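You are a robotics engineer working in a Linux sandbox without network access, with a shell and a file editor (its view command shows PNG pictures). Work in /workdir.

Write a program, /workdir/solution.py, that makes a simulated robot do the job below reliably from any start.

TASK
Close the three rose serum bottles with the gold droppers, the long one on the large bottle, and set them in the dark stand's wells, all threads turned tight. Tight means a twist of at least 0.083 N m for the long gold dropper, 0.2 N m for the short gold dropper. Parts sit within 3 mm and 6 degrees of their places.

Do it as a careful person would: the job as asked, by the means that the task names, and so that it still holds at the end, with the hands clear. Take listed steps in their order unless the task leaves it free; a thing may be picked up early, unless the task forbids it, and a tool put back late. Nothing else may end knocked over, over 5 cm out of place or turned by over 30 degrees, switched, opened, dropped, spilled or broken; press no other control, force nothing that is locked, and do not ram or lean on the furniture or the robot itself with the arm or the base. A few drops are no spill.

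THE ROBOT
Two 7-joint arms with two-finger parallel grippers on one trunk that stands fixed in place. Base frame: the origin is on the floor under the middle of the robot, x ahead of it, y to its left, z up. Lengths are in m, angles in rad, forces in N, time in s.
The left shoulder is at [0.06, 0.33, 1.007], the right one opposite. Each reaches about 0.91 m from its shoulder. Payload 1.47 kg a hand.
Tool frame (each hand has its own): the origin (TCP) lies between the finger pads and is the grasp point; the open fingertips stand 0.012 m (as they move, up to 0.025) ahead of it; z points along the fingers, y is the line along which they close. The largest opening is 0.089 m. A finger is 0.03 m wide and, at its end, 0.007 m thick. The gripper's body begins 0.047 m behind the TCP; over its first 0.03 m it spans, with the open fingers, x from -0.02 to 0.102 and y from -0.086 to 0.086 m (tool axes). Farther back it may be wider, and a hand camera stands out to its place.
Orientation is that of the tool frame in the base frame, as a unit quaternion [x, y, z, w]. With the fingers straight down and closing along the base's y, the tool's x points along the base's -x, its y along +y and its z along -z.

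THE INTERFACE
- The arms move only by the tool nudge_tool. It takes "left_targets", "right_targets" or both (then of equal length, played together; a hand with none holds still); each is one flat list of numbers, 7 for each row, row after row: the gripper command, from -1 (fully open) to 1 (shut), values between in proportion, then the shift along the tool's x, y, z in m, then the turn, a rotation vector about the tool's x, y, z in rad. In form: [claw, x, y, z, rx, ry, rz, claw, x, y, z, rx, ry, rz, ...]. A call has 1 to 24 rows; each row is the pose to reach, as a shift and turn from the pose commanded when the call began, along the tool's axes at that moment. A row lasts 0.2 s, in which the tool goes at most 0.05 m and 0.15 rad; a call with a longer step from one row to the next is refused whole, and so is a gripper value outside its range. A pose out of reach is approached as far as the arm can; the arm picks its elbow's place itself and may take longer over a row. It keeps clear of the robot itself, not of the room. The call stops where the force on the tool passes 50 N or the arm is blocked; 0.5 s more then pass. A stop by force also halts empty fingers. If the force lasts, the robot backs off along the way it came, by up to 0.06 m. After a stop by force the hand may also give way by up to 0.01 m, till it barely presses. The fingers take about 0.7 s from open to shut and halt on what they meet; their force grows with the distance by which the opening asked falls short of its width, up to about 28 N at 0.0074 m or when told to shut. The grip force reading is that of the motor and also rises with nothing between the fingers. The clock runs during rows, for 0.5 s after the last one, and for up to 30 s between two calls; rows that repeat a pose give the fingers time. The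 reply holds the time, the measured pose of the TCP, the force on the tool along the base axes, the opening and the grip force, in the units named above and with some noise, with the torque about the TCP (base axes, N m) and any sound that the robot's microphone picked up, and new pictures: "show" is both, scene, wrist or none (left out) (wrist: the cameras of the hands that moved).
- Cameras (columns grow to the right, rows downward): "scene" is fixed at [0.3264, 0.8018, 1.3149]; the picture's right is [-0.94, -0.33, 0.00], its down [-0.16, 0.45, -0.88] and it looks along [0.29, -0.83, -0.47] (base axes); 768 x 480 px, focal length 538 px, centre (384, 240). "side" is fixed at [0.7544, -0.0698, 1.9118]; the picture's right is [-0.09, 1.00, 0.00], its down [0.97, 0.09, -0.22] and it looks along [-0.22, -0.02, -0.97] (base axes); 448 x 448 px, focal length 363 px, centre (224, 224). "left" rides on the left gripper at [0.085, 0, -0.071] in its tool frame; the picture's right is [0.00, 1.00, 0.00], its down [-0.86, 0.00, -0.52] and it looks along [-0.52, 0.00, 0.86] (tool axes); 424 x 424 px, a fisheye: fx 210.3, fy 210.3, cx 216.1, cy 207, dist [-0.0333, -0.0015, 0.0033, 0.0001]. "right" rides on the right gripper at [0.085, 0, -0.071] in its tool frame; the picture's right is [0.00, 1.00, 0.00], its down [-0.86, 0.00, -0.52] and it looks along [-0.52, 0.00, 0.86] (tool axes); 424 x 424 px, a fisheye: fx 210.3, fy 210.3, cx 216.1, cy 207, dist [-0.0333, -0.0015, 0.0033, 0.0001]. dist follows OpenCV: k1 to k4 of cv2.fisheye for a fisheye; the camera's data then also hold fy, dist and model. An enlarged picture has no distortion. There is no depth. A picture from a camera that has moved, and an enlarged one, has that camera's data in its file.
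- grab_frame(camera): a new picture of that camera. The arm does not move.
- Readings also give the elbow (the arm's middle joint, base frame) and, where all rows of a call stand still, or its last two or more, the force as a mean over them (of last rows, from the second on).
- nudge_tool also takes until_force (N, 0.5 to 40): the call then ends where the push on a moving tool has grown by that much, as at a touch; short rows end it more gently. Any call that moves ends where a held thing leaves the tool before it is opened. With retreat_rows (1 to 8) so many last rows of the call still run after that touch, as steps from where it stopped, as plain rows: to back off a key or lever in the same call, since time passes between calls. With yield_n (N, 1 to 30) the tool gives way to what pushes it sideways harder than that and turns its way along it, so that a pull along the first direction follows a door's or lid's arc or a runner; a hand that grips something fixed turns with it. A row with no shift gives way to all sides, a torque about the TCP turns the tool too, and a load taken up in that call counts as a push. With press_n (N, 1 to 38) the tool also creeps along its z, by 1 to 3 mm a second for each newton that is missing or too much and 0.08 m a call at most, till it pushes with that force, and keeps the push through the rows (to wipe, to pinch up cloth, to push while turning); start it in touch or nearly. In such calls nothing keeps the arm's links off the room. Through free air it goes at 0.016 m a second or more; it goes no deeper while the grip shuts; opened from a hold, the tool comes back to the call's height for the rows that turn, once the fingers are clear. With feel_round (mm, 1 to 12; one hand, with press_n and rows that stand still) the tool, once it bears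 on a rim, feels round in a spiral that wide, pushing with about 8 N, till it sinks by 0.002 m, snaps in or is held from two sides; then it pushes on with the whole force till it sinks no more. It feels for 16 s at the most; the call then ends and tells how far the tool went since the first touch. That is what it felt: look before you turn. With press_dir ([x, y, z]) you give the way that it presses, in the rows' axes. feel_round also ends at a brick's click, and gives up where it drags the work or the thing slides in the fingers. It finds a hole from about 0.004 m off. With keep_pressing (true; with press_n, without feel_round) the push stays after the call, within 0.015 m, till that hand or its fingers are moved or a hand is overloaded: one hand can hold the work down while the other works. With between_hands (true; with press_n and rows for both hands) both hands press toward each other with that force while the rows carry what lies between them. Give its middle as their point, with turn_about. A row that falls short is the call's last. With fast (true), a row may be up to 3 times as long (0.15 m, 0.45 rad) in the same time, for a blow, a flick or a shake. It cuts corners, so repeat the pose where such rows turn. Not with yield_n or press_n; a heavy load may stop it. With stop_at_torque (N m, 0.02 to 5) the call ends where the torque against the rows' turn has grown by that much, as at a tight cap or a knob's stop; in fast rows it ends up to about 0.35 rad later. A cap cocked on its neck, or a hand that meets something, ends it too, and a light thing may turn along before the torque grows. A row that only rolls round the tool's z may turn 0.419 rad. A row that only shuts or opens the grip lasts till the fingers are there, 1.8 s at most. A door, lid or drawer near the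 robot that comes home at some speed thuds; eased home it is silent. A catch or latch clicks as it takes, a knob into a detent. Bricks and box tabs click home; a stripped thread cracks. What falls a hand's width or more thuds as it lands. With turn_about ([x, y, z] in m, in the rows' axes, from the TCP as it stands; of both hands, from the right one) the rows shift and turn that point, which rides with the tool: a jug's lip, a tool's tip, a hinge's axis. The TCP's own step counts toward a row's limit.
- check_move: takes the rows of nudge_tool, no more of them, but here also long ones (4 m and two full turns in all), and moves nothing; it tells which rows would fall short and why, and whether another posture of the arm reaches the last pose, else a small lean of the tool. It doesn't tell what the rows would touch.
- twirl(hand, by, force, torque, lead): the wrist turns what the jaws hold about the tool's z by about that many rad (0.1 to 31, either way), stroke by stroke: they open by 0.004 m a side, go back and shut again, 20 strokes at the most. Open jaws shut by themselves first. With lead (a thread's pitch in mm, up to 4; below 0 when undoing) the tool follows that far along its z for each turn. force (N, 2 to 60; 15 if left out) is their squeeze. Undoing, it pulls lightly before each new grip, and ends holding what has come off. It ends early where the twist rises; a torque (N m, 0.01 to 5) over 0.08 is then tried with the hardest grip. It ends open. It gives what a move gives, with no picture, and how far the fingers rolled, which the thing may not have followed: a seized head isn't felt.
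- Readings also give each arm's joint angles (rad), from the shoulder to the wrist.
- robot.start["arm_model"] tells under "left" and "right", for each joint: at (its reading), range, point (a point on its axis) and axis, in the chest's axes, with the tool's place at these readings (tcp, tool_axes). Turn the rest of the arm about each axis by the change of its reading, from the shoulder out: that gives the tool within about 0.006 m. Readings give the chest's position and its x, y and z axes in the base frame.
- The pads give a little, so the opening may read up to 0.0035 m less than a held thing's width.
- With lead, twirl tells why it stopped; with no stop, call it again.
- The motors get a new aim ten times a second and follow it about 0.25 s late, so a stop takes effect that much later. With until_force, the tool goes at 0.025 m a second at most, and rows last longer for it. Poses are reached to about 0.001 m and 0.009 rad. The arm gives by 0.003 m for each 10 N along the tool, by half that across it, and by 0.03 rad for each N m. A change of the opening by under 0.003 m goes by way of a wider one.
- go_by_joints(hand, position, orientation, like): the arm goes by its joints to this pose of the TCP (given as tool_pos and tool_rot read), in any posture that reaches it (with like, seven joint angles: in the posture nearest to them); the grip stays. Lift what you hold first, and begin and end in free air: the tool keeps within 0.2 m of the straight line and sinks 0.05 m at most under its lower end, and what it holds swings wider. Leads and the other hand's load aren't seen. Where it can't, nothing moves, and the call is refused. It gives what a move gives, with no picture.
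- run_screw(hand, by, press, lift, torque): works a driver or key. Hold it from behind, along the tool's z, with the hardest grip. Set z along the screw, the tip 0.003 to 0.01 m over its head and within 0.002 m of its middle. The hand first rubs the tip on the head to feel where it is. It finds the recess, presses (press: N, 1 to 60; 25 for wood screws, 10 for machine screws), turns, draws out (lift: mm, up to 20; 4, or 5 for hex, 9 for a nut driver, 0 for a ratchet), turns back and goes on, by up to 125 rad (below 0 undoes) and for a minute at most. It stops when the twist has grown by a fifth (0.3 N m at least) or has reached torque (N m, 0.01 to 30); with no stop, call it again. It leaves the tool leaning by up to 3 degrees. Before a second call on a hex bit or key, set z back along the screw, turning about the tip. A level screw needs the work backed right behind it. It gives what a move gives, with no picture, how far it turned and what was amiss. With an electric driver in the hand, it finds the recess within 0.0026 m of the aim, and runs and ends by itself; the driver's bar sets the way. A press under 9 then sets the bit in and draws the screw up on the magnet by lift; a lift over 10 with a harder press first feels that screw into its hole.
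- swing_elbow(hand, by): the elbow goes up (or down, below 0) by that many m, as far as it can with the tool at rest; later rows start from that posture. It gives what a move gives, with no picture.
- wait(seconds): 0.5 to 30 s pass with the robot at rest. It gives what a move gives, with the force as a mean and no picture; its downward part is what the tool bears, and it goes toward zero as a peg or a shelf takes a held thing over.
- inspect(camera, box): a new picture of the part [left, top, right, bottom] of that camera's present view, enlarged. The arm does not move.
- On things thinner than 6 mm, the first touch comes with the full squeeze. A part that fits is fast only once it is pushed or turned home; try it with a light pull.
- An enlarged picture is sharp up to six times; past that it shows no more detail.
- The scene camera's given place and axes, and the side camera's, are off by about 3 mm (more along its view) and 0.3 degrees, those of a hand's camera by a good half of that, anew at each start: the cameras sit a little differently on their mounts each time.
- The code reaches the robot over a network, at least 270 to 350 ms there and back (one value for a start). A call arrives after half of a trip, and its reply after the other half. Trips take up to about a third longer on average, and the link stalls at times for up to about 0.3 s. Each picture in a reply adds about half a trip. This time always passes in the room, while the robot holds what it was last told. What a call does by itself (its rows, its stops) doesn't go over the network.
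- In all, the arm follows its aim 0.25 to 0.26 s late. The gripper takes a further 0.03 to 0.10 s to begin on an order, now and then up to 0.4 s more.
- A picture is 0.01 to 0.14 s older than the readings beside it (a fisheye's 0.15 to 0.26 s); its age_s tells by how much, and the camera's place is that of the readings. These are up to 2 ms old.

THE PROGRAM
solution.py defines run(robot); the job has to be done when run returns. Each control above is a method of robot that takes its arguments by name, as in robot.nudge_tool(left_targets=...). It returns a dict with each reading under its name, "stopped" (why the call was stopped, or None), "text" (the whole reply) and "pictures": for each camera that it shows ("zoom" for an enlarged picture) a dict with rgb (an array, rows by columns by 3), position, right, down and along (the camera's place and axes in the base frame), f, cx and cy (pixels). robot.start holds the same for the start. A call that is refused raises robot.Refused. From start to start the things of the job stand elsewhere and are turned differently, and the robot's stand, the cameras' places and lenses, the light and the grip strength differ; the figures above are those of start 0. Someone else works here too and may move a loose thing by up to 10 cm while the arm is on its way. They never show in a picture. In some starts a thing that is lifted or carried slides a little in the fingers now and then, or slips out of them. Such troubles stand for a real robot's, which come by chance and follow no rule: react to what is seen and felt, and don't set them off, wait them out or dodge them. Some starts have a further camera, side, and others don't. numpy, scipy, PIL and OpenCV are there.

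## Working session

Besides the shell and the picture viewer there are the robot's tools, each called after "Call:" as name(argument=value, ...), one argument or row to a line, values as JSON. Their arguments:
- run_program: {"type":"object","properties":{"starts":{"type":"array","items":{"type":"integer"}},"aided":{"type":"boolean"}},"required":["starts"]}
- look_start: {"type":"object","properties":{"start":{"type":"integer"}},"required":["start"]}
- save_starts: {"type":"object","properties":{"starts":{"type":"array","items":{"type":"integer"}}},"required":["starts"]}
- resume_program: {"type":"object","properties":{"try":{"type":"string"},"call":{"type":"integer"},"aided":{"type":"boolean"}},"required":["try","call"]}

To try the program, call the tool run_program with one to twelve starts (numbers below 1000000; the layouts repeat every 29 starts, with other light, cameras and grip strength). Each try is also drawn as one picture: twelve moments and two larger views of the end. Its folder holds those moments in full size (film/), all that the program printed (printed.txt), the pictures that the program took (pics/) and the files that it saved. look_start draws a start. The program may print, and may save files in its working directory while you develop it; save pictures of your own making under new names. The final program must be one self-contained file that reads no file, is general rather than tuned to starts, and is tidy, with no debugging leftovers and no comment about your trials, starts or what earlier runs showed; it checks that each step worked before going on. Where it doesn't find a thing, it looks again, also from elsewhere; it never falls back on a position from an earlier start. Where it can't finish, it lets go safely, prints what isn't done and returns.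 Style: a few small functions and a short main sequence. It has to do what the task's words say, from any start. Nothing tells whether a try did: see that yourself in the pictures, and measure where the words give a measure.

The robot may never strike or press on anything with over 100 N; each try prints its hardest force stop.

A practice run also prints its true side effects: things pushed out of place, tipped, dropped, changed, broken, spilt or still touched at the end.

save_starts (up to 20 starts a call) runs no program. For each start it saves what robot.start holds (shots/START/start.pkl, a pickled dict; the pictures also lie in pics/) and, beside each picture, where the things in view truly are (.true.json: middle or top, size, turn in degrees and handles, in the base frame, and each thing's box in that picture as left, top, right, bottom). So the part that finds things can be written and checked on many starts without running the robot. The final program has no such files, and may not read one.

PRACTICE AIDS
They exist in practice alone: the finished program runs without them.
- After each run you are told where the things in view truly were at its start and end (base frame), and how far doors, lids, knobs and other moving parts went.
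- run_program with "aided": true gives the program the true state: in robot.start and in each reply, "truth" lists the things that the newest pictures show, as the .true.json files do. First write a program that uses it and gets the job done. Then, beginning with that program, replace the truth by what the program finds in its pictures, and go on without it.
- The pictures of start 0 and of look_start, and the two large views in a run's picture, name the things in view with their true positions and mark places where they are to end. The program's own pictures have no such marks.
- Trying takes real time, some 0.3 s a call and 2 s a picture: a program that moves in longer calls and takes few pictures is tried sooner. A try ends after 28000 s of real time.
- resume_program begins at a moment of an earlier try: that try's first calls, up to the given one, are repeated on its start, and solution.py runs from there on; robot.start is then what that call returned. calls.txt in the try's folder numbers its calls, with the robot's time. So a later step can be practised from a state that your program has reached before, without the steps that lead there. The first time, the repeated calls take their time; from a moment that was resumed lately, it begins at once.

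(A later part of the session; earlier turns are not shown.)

View /workdir/v/side.png

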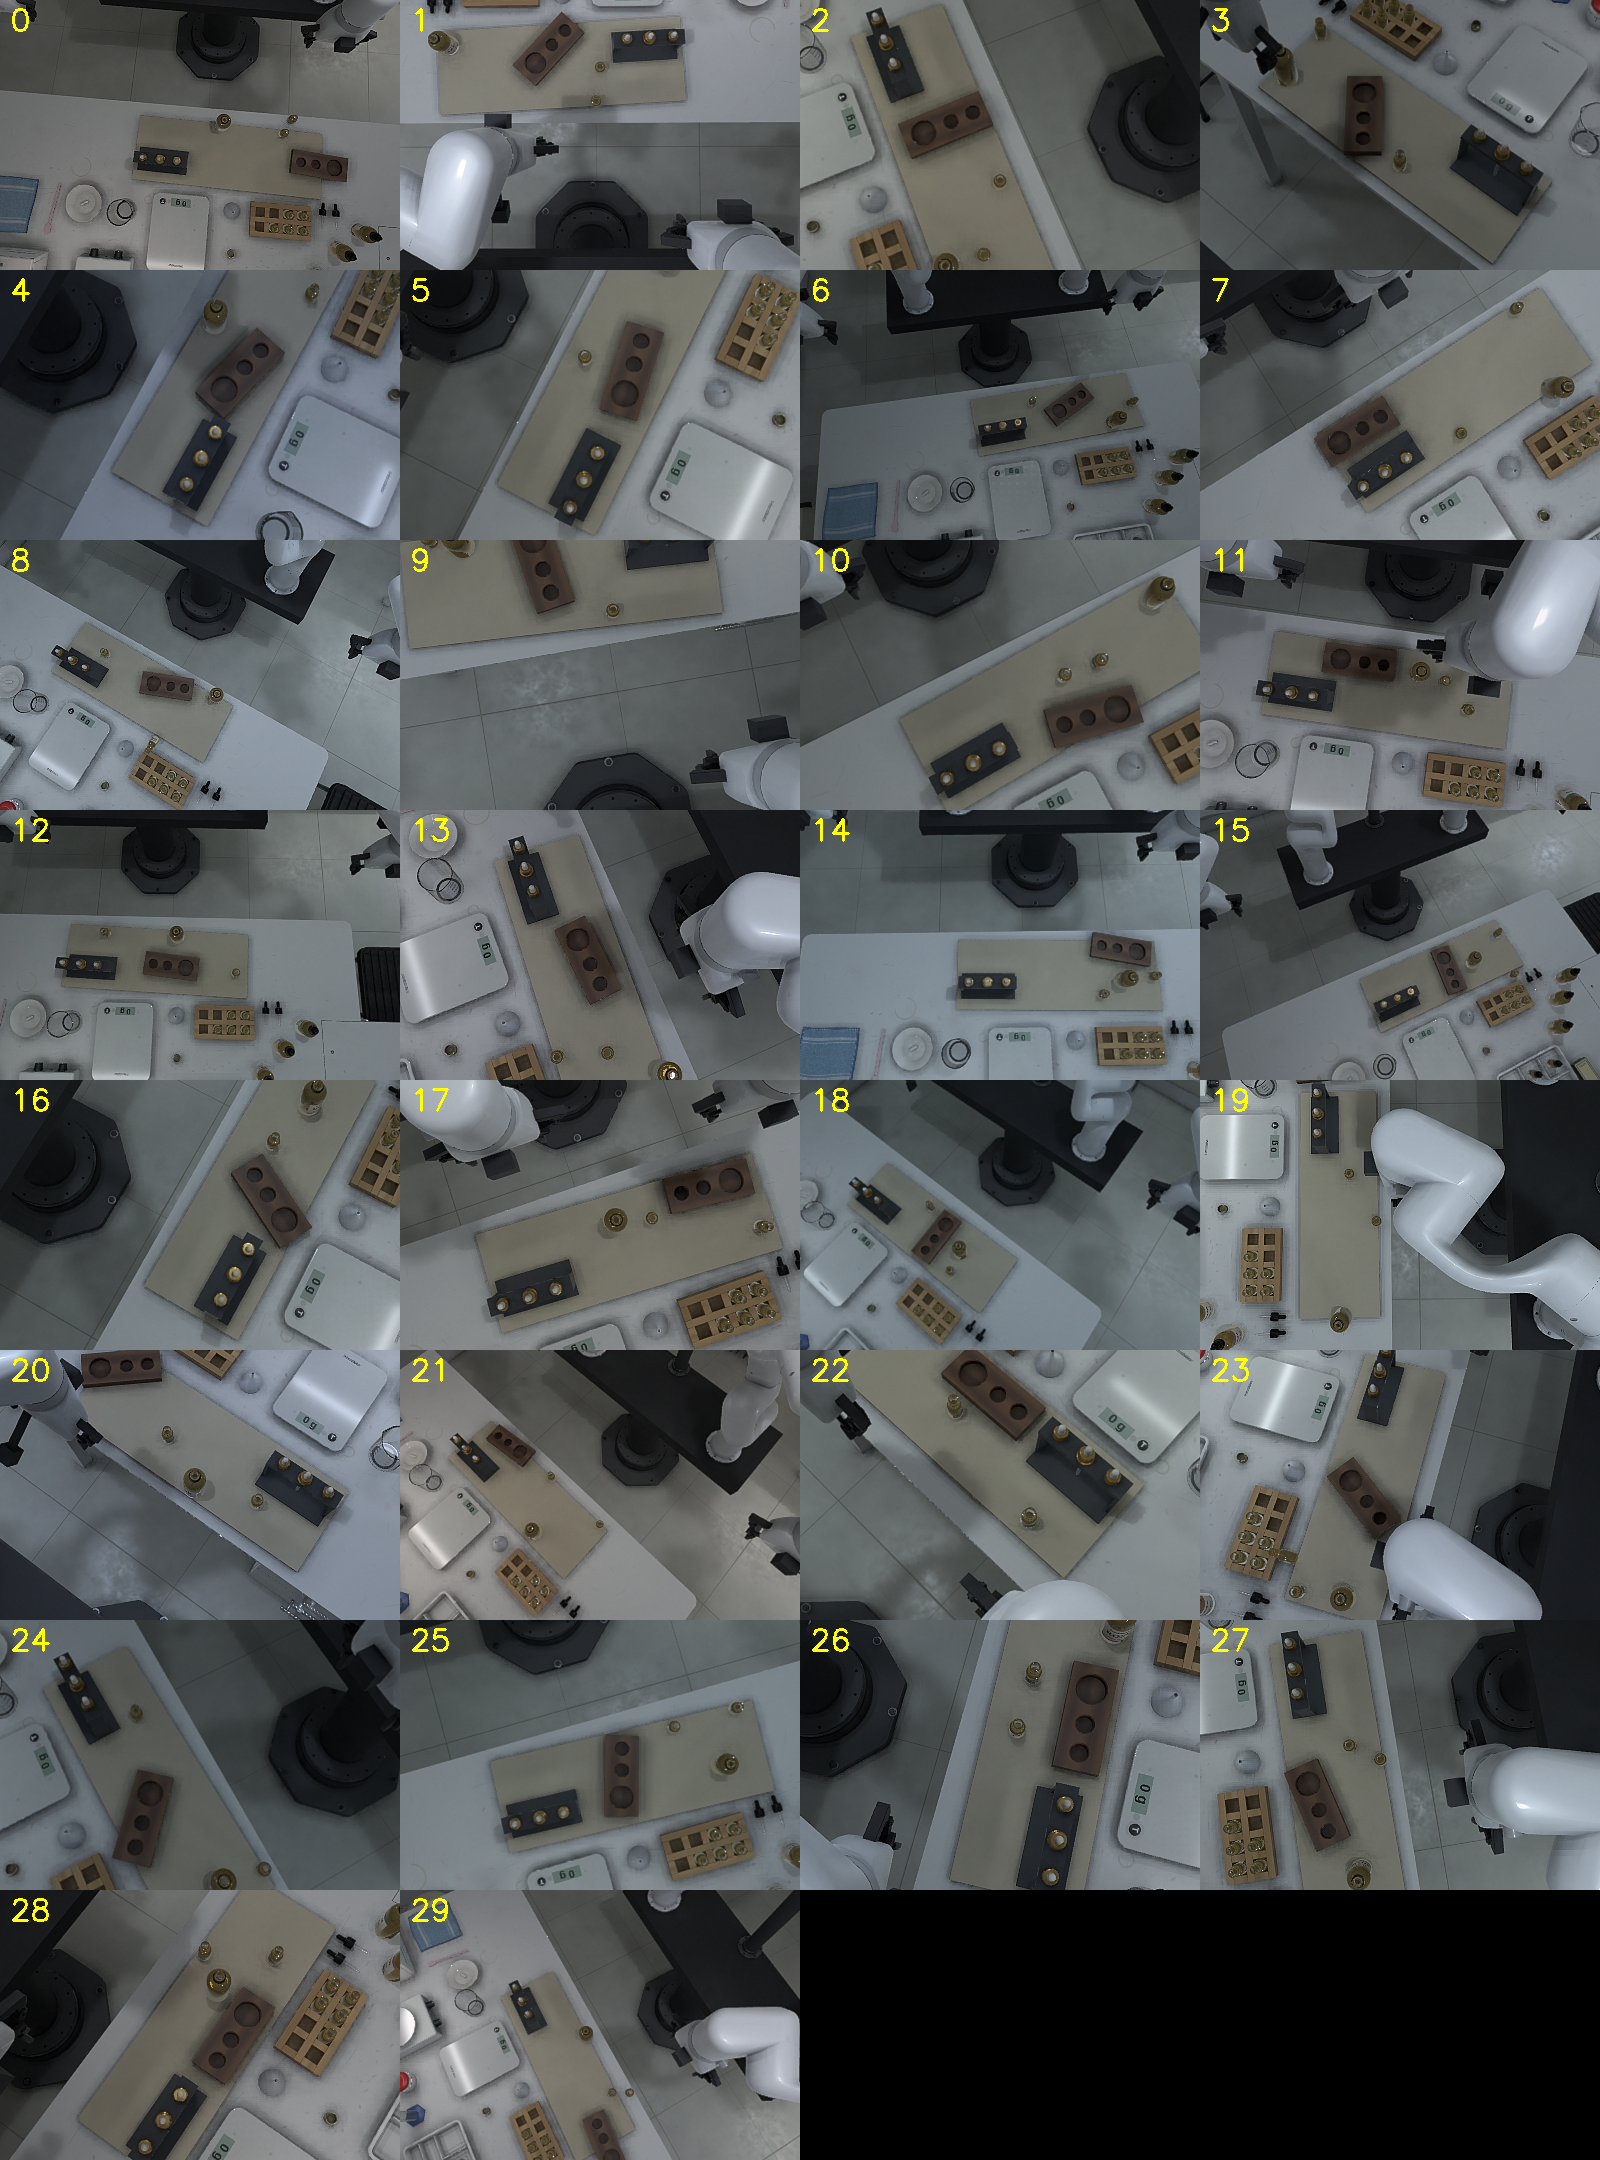

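```bash
cd /workdir; cat > lib0.py <<'E'
import numpy as np, pickle, cv2
from scipy.spatial.transform import Rotation as Rot, Slerp
def down(yaw=0.,pitch=0.):
    """fingers down; camera on the side opposite to heading yaw; pitch leans the fingers toward the heading"""
    return Rot.from_euler('z',yaw)*Rot.from_euler('y',-pitch)*Rot.from_quat([0,1,0,0])
class Bot:
    def __init__(s,robot):
        s.r=robot; s.last=robot.start; s.claw={'left':-1.,'right':-1.}; s.n=0
    def pose(s,h):
        return np.array(s.last[h+'_tool_pos']),Rot.from_quat(s.last[h+'_tool_rot'])
    def call(s,name,**k):
        o=getattr(s.r,name)(**k)
        if 'left_tool_pos' in o or 'right_tool_pos' in o: s.last={**s.last,**o}
        return o
    def move(s,h,p=None,R=None,claw=None,step=0.04,astep=0.13,**k):
        if claw is not None: s.claw[h]=claw
        p0,R0=s.pose(h)
        p=p0 if p is None else np.array(p,float); R=R0 if R is None else R
        d=R0.inv().apply(p-p0); rv=(R0.inv()*R).as_rotvec()
        n=max(1,int(np.ceil(max(np.linalg.norm(d)/step,np.linalg.norm(rv)/astep))))
        if n>24:
            s.move(h,p0+(p-p0)*24/n*.99,R0*Rot.from_rotvec(rv*24/n*.99),step=step,astep=astep,**k)
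            return s.move(h,p,R,step=step,astep=astep,**k)
        rows=[]
        for i in range(1,n+1): rows+=[s.claw[h],*(d*i/n),*(rv*i/n)]
        o=s.call('nudge_tool',**{h+'_targets':[float(x) for x in rows]},**k)
        e=s.pose(h)[0]-p
        print('move',h,np.round(p,4),'err',np.round(e*1000,1),round((s.pose(h)[1].inv()*R).magnitude(),4),o['stopped'],s.last[h+'_contact_force'],s.last[h+'_gripper_width'])
        return o
    def grip(s,h,claw):
        s.claw[h]=claw
        o=s.call('nudge_tool',**{h+'_targets':[claw,0,0,0,0,0,0]})
        print('grip',h,claw,s.last[h+'_gripper_width'],s.last[h+'_gripper_force'],s.last[h+'_contact_force'],s.last[h+'_wrist_torque'])
        return o
    def save(s,name,pic):
        cv2.imwrite(name+'.png',pic['rgb'][:,:,::-1]); pickle.dump((pic,{k:v for k,v in s.last.items() if k!='pictures'}),open(name+'.pkl','wb'))
    def frame(s,cam,name=None):
        pic=s.r.grab_frame(camera=cam)['pictures'][cam]
        if name: s.save(name,pic)
        return pic
    def zoom(s,cam,P,half,name=None,pic=None):
        pic=pic or s.frame(cam)
        u,v=project(pic,P)
        H,W=pic['rgb'].shape[:2]
        o=s.r.inspect(camera=cam,box=[int(max(0,u-half)),int(max(0,v-half)),int(min(W,u+half)),int(min(H,v+half))])
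        z=o['pictures']['zoom']
        if name: s.save(name,z)
        return z
def project(pic,P):
    d=np.asarray(P,float)-pic['position']
    x,y,z=d@pic['right'],d@pic['down'],d@pic['along']
    if pic.get('model')=='fisheye':
        r=np.hypot(x,y); t=np.arctan2(r,z); k=pic['dist']
        td=t*(1+k[0]*t**2+k[1]*t**4+k[2]*t**6+k[3]*t**8); sc=td/np.maximum(r,1e-9)
        return np.stack([pic['cx']+pic['f']*x*sc,pic['cy']+pic['fy']*y*sc],-1)
    return np.stack([pic['cx']+pic['f']*x/z,pic['cy']+pic['f']*y/z],-1)
E
cat > solution.py <<'E'
import sys; sys.path.insert(0,'/workdir')
from lib0 import *
def run(robot):
    b=Bot(robot)
    b.move('left',[0.56,0.10,1.02],down(0))
    p=b.frame('left','ov')
    for n,P in dict(small=[0.609,-0.035,0.792],large=[0.664,0.322,0.819],stand=[0.653,0.086,0.773],rack=[0.661,-0.139,0.85]).items():
        z=b.zoom('left',P,45,'z_'+n,p)
        print({k:(v if k!='rgb' else v.shape) for k,v in z.items()})
    b.move('left',[0.60,0.32,0.95],down(0))
    p=b.frame('left','big')
    b.zoom('left',[0.664,0.322,0.84],50,'z_big',p)
    b.move('left',[0.45,0.32,1.05],down(0))
    b.move('right',[0.60,-0.139,0.96],down(0))
    p=b.frame('right','rack')
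    b.zoom('right',[0.661,-0.139,0.86],70,'z_rack2',p)
    b.move('right',[0.53,-0.025,0.90],down(0))
    p=b.frame('right','sm')
    b.zoom('right',[0.531,-0.025,0.8],40,'z_sm1',p)
    b.zoom('right',[0.609,-0.035,0.8],40,'z_sm2',p)
    p=b.frame('scene')
    b.zoom('scene',[0.53,-0.025,0.97],150,'z_hand',p)
    o=b.grip('right',0.5)
    print(o['text'])
    b.zoom('scene',[0.53,-0.025,0.97],150,'z_hand2',p)
    b.zoom('scene',[0.661,-0.139,0.84],60,'z_srack',p)
    b.zoom('scene',[0.609,-0.035,0.792],30,'z_ssm',p)
    b.frame('right','closed')
E
```

```text
(no output)
```

Call:
run_program(
  starts=[1],
  aided=true,
)

```text
start 1: the program ran to its end; ended at 25 s after 24 calls; force stops 0; side effects: none; picture: runs/003_start1/film.png
truly, at the start (base frame, m): dark wooden stand middle [0.653, 0.086, 0.773], turned -42.0 degrees; large rose serum bottle middle [0.664, 0.322, 0.819], turned -57.0 degrees; small rose serum bottle middle [0.531, -0.025, 0.792], turned 133.0 degrees; small rose serum bottle middle [0.609, -0.035, 0.792], turned 13.0 degrees; long gold dropper middle [0.661, -0.139, 0.831], turned -87.0 degrees; short gold dropper middle [0.659, -0.091, 0.857], turned -87.0 degrees; short gold dropper middle [0.664, -0.187, 0.857], turned -87.0 degrees; dropper teat middle [0.659, -0.089, 0.896], slid to -0.0 (shut 0.0, open 0.002); cream work board middle [0.615, 0.059, 0.759], turned -87.0 degrees; dropper teat middle [0.661, -0.137, 0.898], slid to -0.0 (shut 0.0, open 0.002); dropper teat middle [0.664, -0.185, 0.896], slid to -0.0 (shut 0.0, open 0.002); pipette holder middle [0.661, -0.139, 0.815], turned -87.0 degrees; empty spare bottle middle [0.784, 0.221, 0.79], turned -50.0 degrees; small funnel middle [0.79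, 0.055, 0.78], turned -90.0 degrees; empty spare bottle middle [0.784, 0.262, 0.79], turned -90.0 degrees
truly, at the end (base frame, m): dark wooden stand middle [0.653, 0.086, 0.773], turned -42.0 degrees; large rose serum bottle middle [0.664, 0.322, 0.819], turned -57.0 degrees; small rose serum bottle middle [0.531, -0.025, 0.792], turned 133.0 degrees; small rose serum bottle middle [0.609, -0.035, 0.792], turned 13.0 degrees; long gold dropper middle [0.661, -0.139, 0.831], turned -87.0 degrees; short gold dropper middle [0.659, -0.091, 0.857], turned -87.0 degrees; short gold dropper middle [0.664, -0.187, 0.857], turned -87.0 degrees; dropper teat middle [0.659, -0.089, 0.896], slid to -0.0 (shut 0.0, open 0.002); dropper teat middle [0.661, -0.137, 0.898], slid to -0.0 (shut 0.0, open 0.002); cream work board middle [0.615, 0.059, 0.759], turned -87.0 degrees; pipette holder middle [0.661, -0.139, 0.815], turned -87.0 degrees; dropper teat middle [0.664, -0.185, 0.896], slid to -0.0 (shut 0.0, open 0.002); small funnel middle [0.79, 0.055, 0.78], turned -90.0 degrees; kitchen scale tare button middle [0.779, -0.155, 0.774], slid to -0.0 (shut 0.0, open 0.002); kitchen scale middle [0.865, -0.1, 0.764], turned -90.0 degrees; empty spare bottle middle [0.784, 0.221, 0.79], turned -50.0 degrees
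truly, parts that move: dropper teat slides from 0 (shut) to 2 (open) mm: -0 at the start, -0 to -0 on the way, -0 at the end; kitchen scale tare button slides from 0 (shut) to 2 (open) mm: -0 at the start, -0 to -0 on the way, -0 at the end
move left [0.56 0.1  1.02] err [-0.7 -0.5  0.1] 0.0 None [-1.1, 0.4, -0.6] 0.089
{'position': array([0.4742, 0.0984, 1.0908]), 'right': array([0.    , 1.    , 0.0011]), 'down': array([ 8.557e-01, -6.000e-04,  5.175e-01]), 'along': array([ 0.5175,  0.0009, -0.8557]), 'f': 757.5, 'cx': 559.7, 'cy': 319.4, 'age_s': 0.216, 'rgb': (424, 424, 3)}
{'position': array([0.4742, 0.0984, 1.0908]), 'right': array([1.0e-04, 1.0e+00, 1.1e-03]), 'down': array([ 8.557e-01, -7.000e-04,  5.175e-01]), 'along': array([ 5.175e-01,  8.000e-04, -8.557e-01]), 'f': 591.6, 'cx': -231.2, 'cy': 167.1, 'age_s': 0.187, 'rgb': (424, 424, 3)}
{'position': array([0.4742, 0.0984, 1.0908]), 'right': array([1.0e-04, 1.0e+00, 1.1e-03]), 'down': array([ 8.557e-01, -6.000e-04,  5.175e-01]), 'along': array([ 5.175e-01,  8.000e-04, -8.557e-01]), 'f': 949.0, 'cx': 251.2, 'cy': 245.8, 'age_s': 0.191, 'rgb': (424, 424, 3)}
{'position': array([0.4742, 0.0984, 1.0908]), 'right': array([1.0e-04, 1.0e+00, 1.1e-03]), 'down': array([ 8.557e-01, -6.000e-04,  5.175e-01]), 'along': array([ 5.175e-01,  8.000e-04, -8.557e-01]), 'f': 503.2, 'cx': 665.0, 'cy': 136.8, 'age_s': 0.186, 'rgb': (424, 424, 3)}
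move left [0.6  0.32 0.95] err [ 0.1  4.5 -0.8] 0.0 None [-0.1, 0.9, 0.7] 0.089
move left [0.45 0.32 1.05] err [-1.  -4.7  0.3] 0.0 None [0.3, -0.5, -0.7] 0.089
move right [ 0.6   -0.139  0.96 ] err [ 1.9  0.5 -0.3] 0.0 None [0.1, 0.4, 0.2] 0.0888
move right [ 0.53  -0.025  0.9  ] err [-2.5 -1.4  0.6] 0.0028 None [0.9, 0.2, 0.2] 0.0888
grip right 0.5 0.0229 0.1 [-0.1, -0.3, -0.8] [0.0, -0.01, 0.0]
time_s: 22.4
left_tool_pos: [0.4486, 0.3152, 1.0505]
left_tool_rot: [0.0, 1.0, 0.0, 0.0]
left_contact_force: [0.1, 0.5, 0.0]
left_mean force: [-0.17, 0.0, -0.11]
left_wrist_torque: [-0.01, -0.01, -0.02]
left_gripper_width: 0.089
left_gripper_force: 0.0
left_joint angles: [-2.009, 0.531, 2.278, 2.093, -0.4, 1.424, -2.738]
left_elbow: [0.0446, 0.454, 1.2773]
right_tool_pos: [0.5279, -0.0264, 0.8994]
right_tool_rot: [0.0, 1.0, 0.0, 0.0]
right_contact_force: [-0.1, -0.3, -0.8]
right_mean force: [0.02, -0.1, -0.04]
right_wrist_torque: [0.0, -0.01, 0.0]
right_gripper_width: 0.0229
right_gripper_force: 0.1
right_joint angles: [1.185, 0.447, -0.709, 1.77, 0.332, 1.047, -2.786]
right_elbow: [0.1528, -0.1908, 1.2528]
right joints allow a turn about the tool's z of: [6.283, -0.349]
chest position: [-0.0, -0.0002, 1.007]
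chest axes: [[1.0, 0.0, 0.0], [0.0, 1.0, 0.0], [0.0, 0.0, 1.0]]
```

```bash
cd /workdir; ls runs/003_start1 runs/003_start1/*/ | head -70 | tr '\n' ' '; cat runs/003_start1/calls.txt | cut -c1-150 | head -8; cat > m.py <<'E'
import sys,cv2,numpy as np
def mont(files,out,cols=3,size=None):
    ims=[cv2.imread(f) for f in files]
    h=size or max(i.shape[0] for i in ims)
    ims=[cv2.resize(i,(int(i.shape[1]*h/i.shape[0]),h),interpolation=cv2.INTER_AREA if i.shape[0]>h else cv2.INTER_CUBIC) for i in ims]
    for i,f in zip(ims,files): cv2.putText(i,f.split('/')[-1][:-4],(4,14),0,.45,(0,255,255),1)
    rows=[np.hstack(ims[i:i+cols]) for i in range(0,len(ims),cols)]
    W=max(r.shape[1] for r in rows)
    cv2.imwrite(out,np.vstack([np.pad(r,((0,0),(0,W-r.shape[1]),(0,0))) for r in rows]))
if __name__=='__main__': mont(sys.argv[3:],'v/m.png',int(sys.argv[1]),int(sys.argv[2]))
E
D=$(dirname $(find runs/003_start1 -name ov.png)); python3 m.py 4 424 $D/{ov,z_small,z_large,z_stand,z_rack,big,z_big,rack,z_rack2,z_sm1,z_sm2,closed,z_hand,z_hand2,z_srack,z_ssm}.png
```

```text
runs/003_start1: big.pkl big.png calls.txt closed.pkl closed.png film film.png ov.pkl ov.png pics printed.txt rack.pkl rack.png sm.pkl sm.png solution.py z_big.pkl z_big.png z_hand.pkl z_hand.png z_hand2.pkl z_hand2.png z_large.pkl z_large.png z_rack.pkl z_rack.png z_rack2.pkl z_rack2.png z_sm1.pkl z_sm1.png z_sm2.pkl z_sm2.png z_small.pkl z_small.png z_srack.pkl z_srack.png z_ssm.pkl z_ssm.png z_stand.pkl z_stand.png  runs/003_start1/film/: 00_0s.png 01_0s.png 02_7s.png 03_7s.png 04_15s.png 05_15s.png 06_19s.png 07_19s.png 08_25s.png 09_25s.png 10_25s.png 11_25s.png  runs/003_start1/pics/: 000_left.json 000_left.png 000_right.json 000_right.png 000_scene.json 000_scene.png 000_side.json 000_side.png 002_left.json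 002_left.png 003_zoom.json 003_zoom.png 004_zoom.json 1 2.1 s nudge_tool
2 2.4 s grab_frame
3 3.0 s inspect
4 3.5 s inspect
5 4.0 s inspect
6 4.6 s inspect
7 6.9 s nudge_tool
8 7.3 s grab_frame
```

View /workdir/v/m.png

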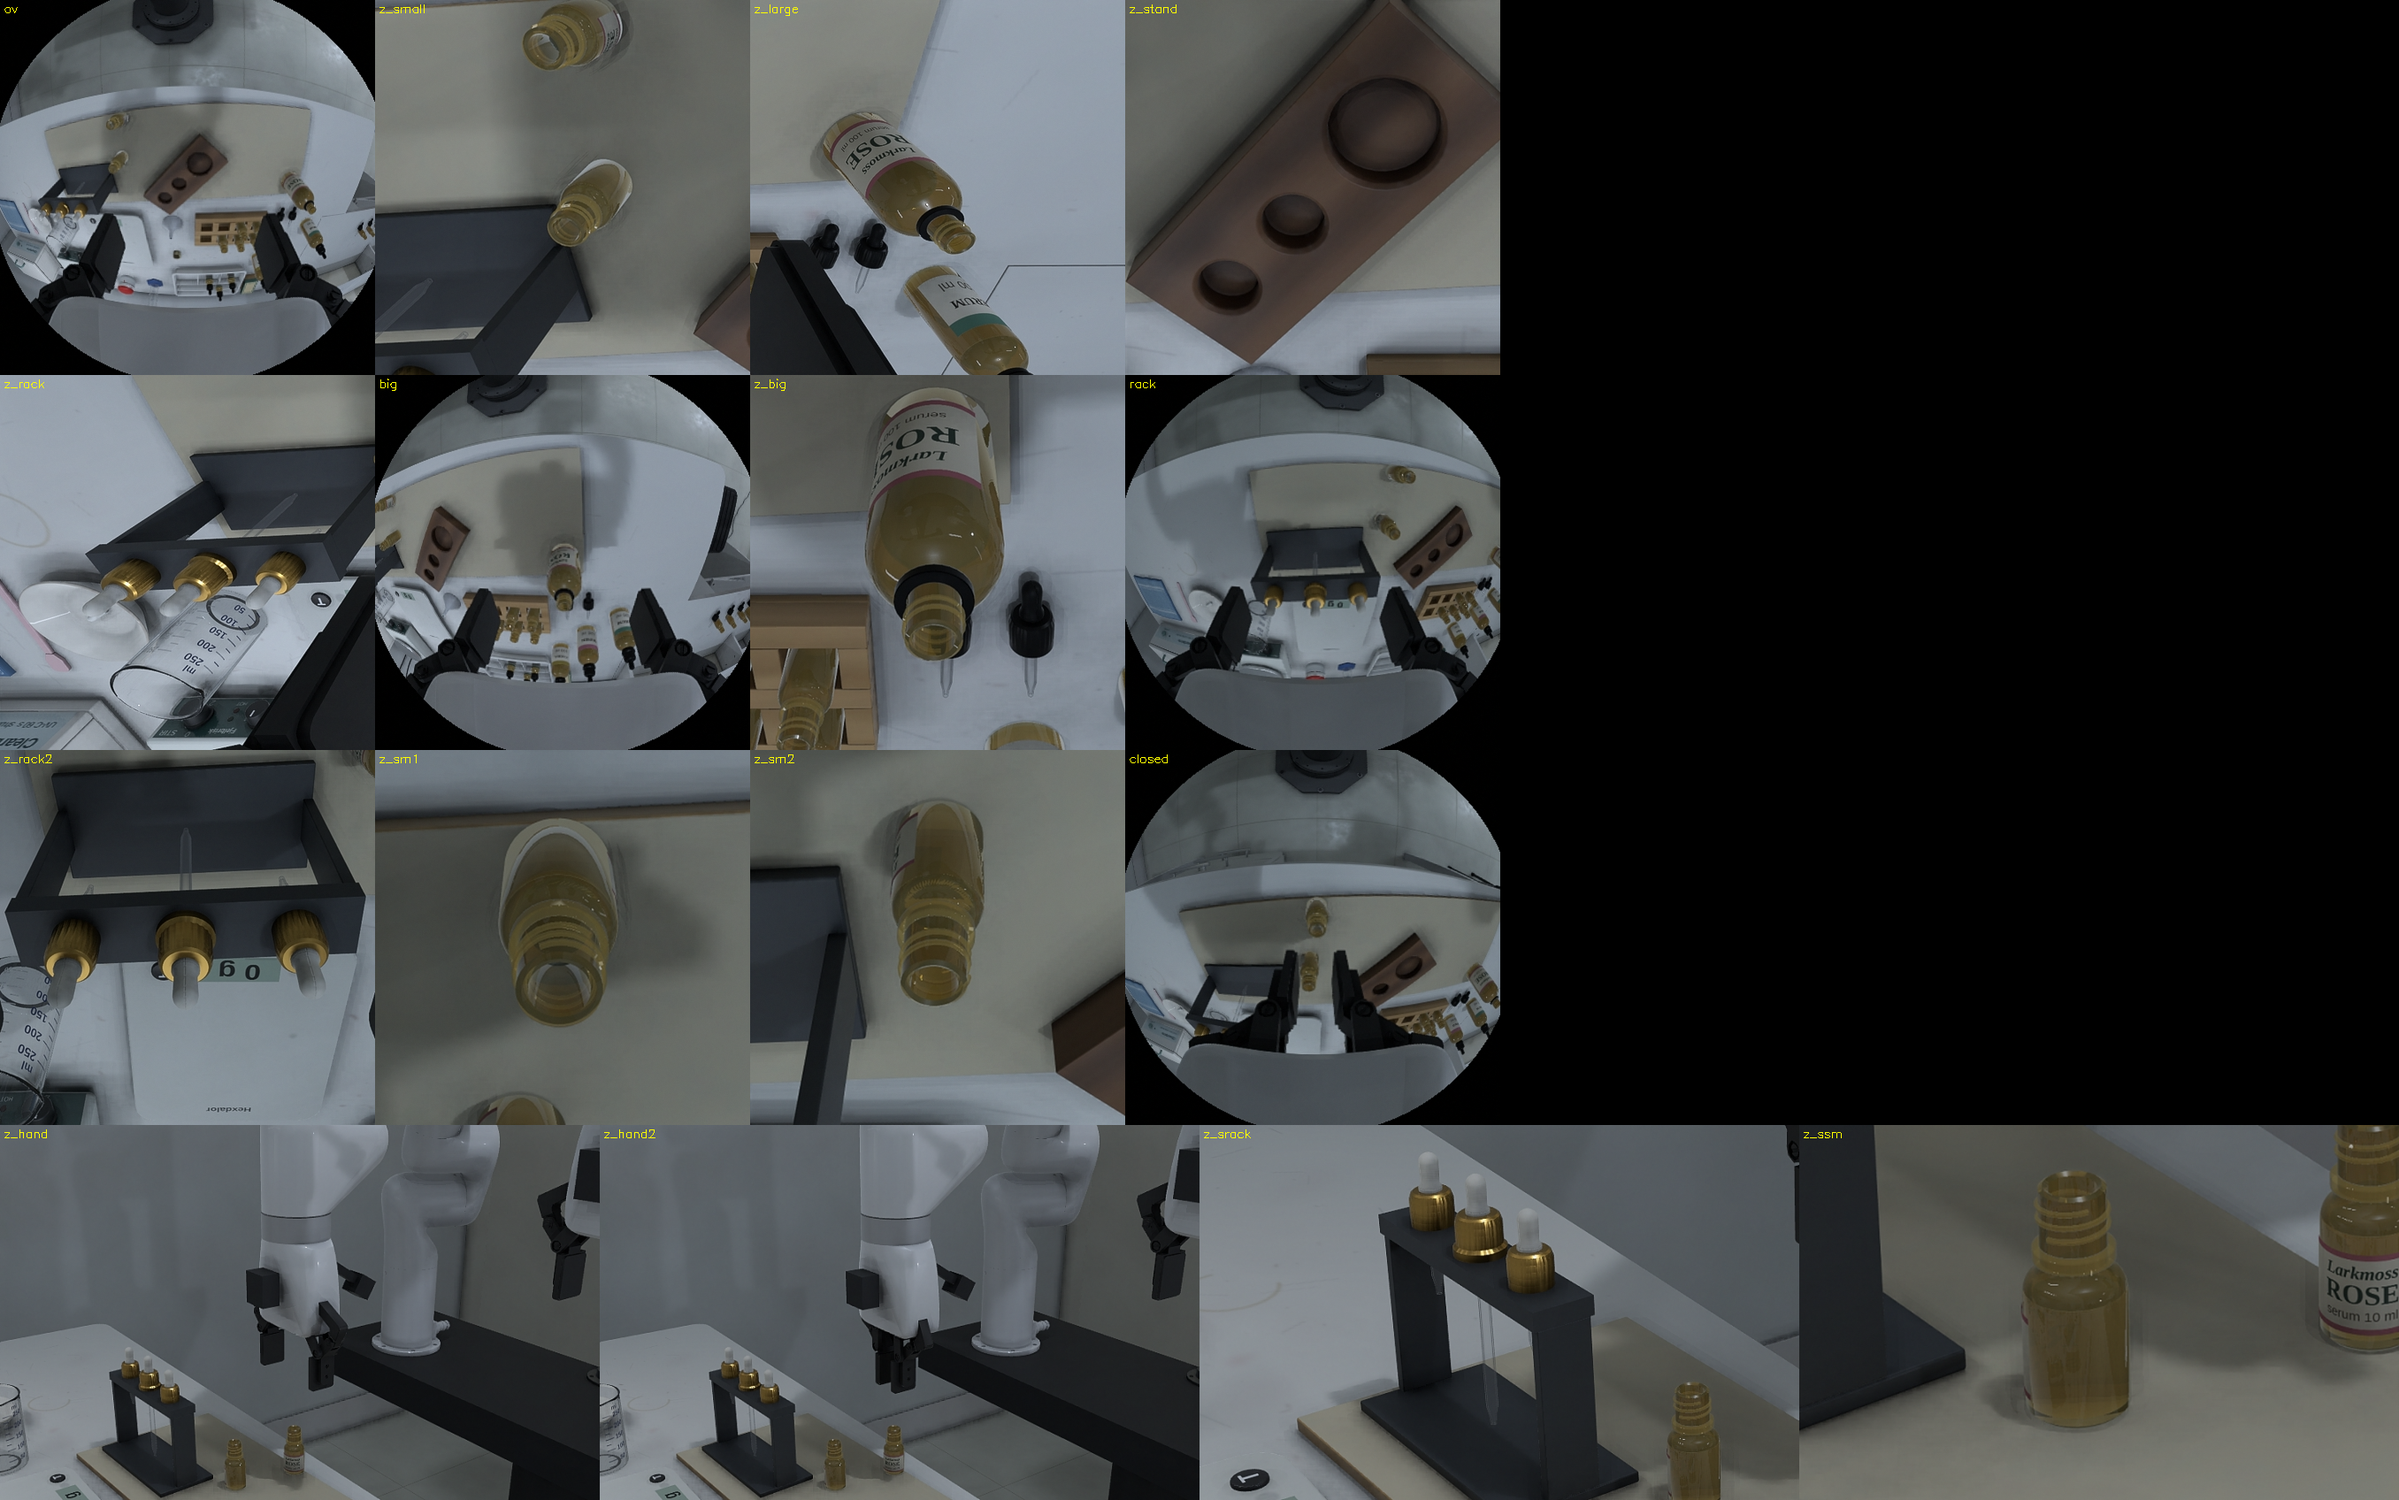

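```bash
cd /workdir; cat > solution.py <<'E'
import sys; sys.path.insert(0,'/workdir')
from lib0 import *
def run(robot):
    b=Bot(robot)
    sc=robot.start['pictures']['scene']
    print(sc['position'])
    P=np.array([0.60,0.22,1.10])
    d=P-sc['position']; a=np.arctan2(d[1],d[0])
    # hand seen along its y axis, then along its x axis
    b.move('left',P,down(a+np.pi/2))
    b.grip('left',0.5)
    b.zoom('scene',P+[0,0,0.1],200,'g_side')
    b.move('left',P,down(a+np.pi))
    b.zoom('scene',P+[0,0,0.1],200,'g_front')
    b.grip('left',-1)
    b.zoom('scene',P+[0,0,0.1],200,'g_front_open')
    b.zoom('scene',[0.664,0.322,0.84],70,'s_large')
    b.move('left',[0.45,0.32,1.05],down(0))
    # low look at the parts with the right hand
    b.move('right',[0.50,-0.139,0.93],down(0,1.0))
    b.move('right',[0.55,-0.139,0.85],down(0,1.2))
    p=b.frame('right','lowrack')
    b.zoom('right',[0.661,-0.139,0.875],35,'l_long',p)
    b.zoom('right',[0.659,-0.091,0.875],35,'l_short',p)
    b.zoom('right',[0.661,-0.139,0.83],80,'l_rack',p)
    b.zoom('scene',[0.45,-0.139,0.9],150,'g_low')
E
cat > rect.py <<'E'
import pickle,cv2,numpy as np
from lib0 import *
def rect(pic,o,u,v,ur,vr,ppm,grid=0.01):
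    us=np.arange(ur[0],ur[1],1/ppm); vs=np.arange(vr[1],vr[0],-1/ppm)
    P=np.asarray(o)+us[None,:,None]*np.asarray(u)+vs[:,None,None]*np.asarray(v)
    q=project(pic,P).astype('f4')
    im=cv2.remap(pic['rgb'][:,:,::-1],q[...,0]-.5,q[...,1]-.5,cv2.INTER_CUBIC)
    im=np.clip(im*1.5,0,255).astype('u1'); ov=im.copy()
    for g in np.arange(np.ceil(ur[0]/grid)*grid,ur[1],grid):
        x=int((g-ur[0])*ppm); cv2.line(ov,(x,0),(x,len(vs)),(0,255,0),1); cv2.putText(im,f'{g*1000:.0f}',(x,10),0,.3,(0,255,255))
    for g in np.arange(np.ceil(vr[0]/grid)*grid,vr[1],grid):
        y=int((vr[1]-g)*ppm); cv2.line(ov,(0,y),(len(us),y),(0,255,0),1); cv2.putText(im,f'{g*1000:.0f}',(0,y),0,.3,(0,255,255))
    return cv2.addWeighted(im,.75,ov,.25,0)
def upright(pic,o,ur,vr,ppm,grid=0.005):
    d=np.asarray(o)-pic['position']; u=np.array([d[1],-d[0],0]); u/=np.linalg.norm(u)
    return rect(pic,o,u,[0,0,1],ur,vr,ppm,grid)
def L(f): return pickle.load(open(f+'.pkl','rb'))
def hs(ims):
    h=max(i.shape[0] for i in ims); return np.hstack([np.pad(i,((0,h-i.shape[0]),(0,4),(0,0))) for i in ims])
E
```

```text
(no output)
```

Call:
run_program(
  starts=[1],
)

```text
start 1: the program ran to its end; ended at 25 s after 21 calls; force stops 0; side effects: none; picture: runs/004_start1/film.png
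truly, at the start (base frame, m): dark wooden stand middle [0.653, 0.086, 0.773], turned -42.0 degrees; large rose serum bottle middle [0.664, 0.322, 0.819], turned -57.0 degrees; small rose serum bottle middle [0.531, -0.025, 0.792], turned 133.0 degrees; small rose serum bottle middle [0.609, -0.035, 0.792], turned 13.0 degrees; long gold dropper middle [0.661, -0.139, 0.831], turned -87.0 degrees; short gold dropper middle [0.659, -0.091, 0.857], turned -87.0 degrees; short gold dropper middle [0.664, -0.187, 0.857], turned -87.0 degrees; dropper teat middle [0.659, -0.089, 0.896], slid to -0.0 (shut 0.0, open 0.002); cream work board middle [0.615, 0.059, 0.759], turned -87.0 degrees; dropper teat middle [0.661, -0.137, 0.898], slid to -0.0 (shut 0.0, open 0.002); dropper teat middle [0.664, -0.185, 0.896], slid to -0.0 (shut 0.0, open 0.002); pipette holder middle [0.661, -0.139, 0.815], turned -87.0 degrees; empty spare bottle middle [0.784, 0.221, 0.79], turned -50.0 degrees; small funnel middle [0.79, 0.055, 0.78], turned -90.0 degrees; empty spare bottle middle [0.784, 0.262, 0.79], turned -90.0 degrees
truly, at the end (base frame, m): dark wooden stand middle [0.653, 0.086, 0.773], turned -42.0 degrees; large rose serum bottle middle [0.664, 0.322, 0.819], turned -57.0 degrees; small rose serum bottle middle [0.531, -0.025, 0.792], turned 133.0 degrees; small rose serum bottle middle [0.609, -0.035, 0.792], turned 13.0 degrees; long gold dropper middle [0.661, -0.139, 0.831], turned -87.0 degrees; short gold dropper middle [0.659, -0.091, 0.857], turned -87.0 degrees; short gold dropper middle [0.664, -0.187, 0.857], turned -87.0 degrees; pipette holder middle [0.661, -0.139, 0.815], turned -87.0 degrees; dropper teat middle [0.661, -0.137, 0.898], slid to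 -0.0 (shut 0.0, open 0.002); dropper teat middle [0.662, -0.141, 0.898], slid to -0.0 (shut 0.0, open 0.002); dropper teat middle [0.659, -0.093, 0.896], slid to -0.0 (shut 0.0, open 0.002); dropper teat middle [0.659, -0.089, 0.896], slid to -0.0 (shut 0.0, open 0.002); dropper teat middle [0.664, -0.185, 0.896], slid to -0.0 (shut 0.0, open 0.002); cream work board middle [0.615, 0.059, 0.759], turned -87.0 degrees; kitchen scale tare button middle [0.779, -0.155, 0.774], slid to -0.0 (shut 0.0, open 0.002); lab beaker middle [0.815, -0.265, 0.802], turned -90.0 degrees
truly, parts that move: dropper teat slides from 0 (shut) to 2 (open) mm: -0 at the start, -0 to -0 on the way, -0 at the end; kitchen scale tare button slides from 0 (shut) to 2 (open) mm: -0 at the start, -0 to -0 on the way, -0 at the end
[1.0195 0.6601 1.2285]
move left [0.6  0.22 1.1 ] err [ 0.9 -1.7 -0.5] 0.0035 None [0.1, -0.3, 1.1] 0.089
grip left 0.5 0.0229 0.0 [-0.3, 0.8, -1.3] [-0.02, -0.02, -0.01]
move left [0.6  0.22 1.1 ] err [-1.9  1.   0.3] 0.0051 None [-0.6, -0.6, 0.3] 0.0229
grip left -1 0.0885 0.1 [1.0, -0.1, -0.9] [-0.02, -0.01, 0.0]
move left [0.45 0.32 1.05] err [ 0.3  0.4 -0.2] 0.0117 None [0.4, 0.0, 0.3] 0.0885
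move right [ 0.5   -0.139  0.93 ] err [ 0.3  1.5 -0.4] 0.0025 None [-0.3, -0.2, -0.4] 0.0888
move right [ 0.55  -0.139  0.85 ] err [-1.2 -0.6  0.1] 0.0066 None [-0.1, 0.9, 0.0] 0.0888
```

```bash
cd /workdir; cat > t.py <<'E'
from rect import *
D='runs/004_start1/'
ims=[]
for n,ax in (('g_side',0),('g_front',1),('g_front_open',1)):
    p,r=L(D+n); o=np.array(r['left_tool_pos']); R=Rot.from_quat(r['left_tool_rot']).as_matrix()
    ims.append(rect(p,o,R[:,ax],-R[:,2],(-0.11,0.125),(-0.04,0.30),2200,0.02))
cv2.imwrite('v/a.png',hs(ims))
ims=[upright(L(D+'l_long')[0],[0.661,-0.139,0.867],(-.02,.02),(-.02,.055),9000),upright(L(D+'l_short')[0],[0.659,-0.091,0.867],(-.02,.02),(-.02,.055),9000),
upright(L(D+'s_large')[0],[0.664,0.322,0.763],(-.03,.03),(-.01,.125),6000),upright(L('runs/003_start1/z_ssm')[0],[0.609,-0.035,0.763],(-.02,.02),(-.01,.07),9000)]
cv2.imwrite('v/b.png',hs(ims))
E
python3 t.py
```

```text
(no output)
```

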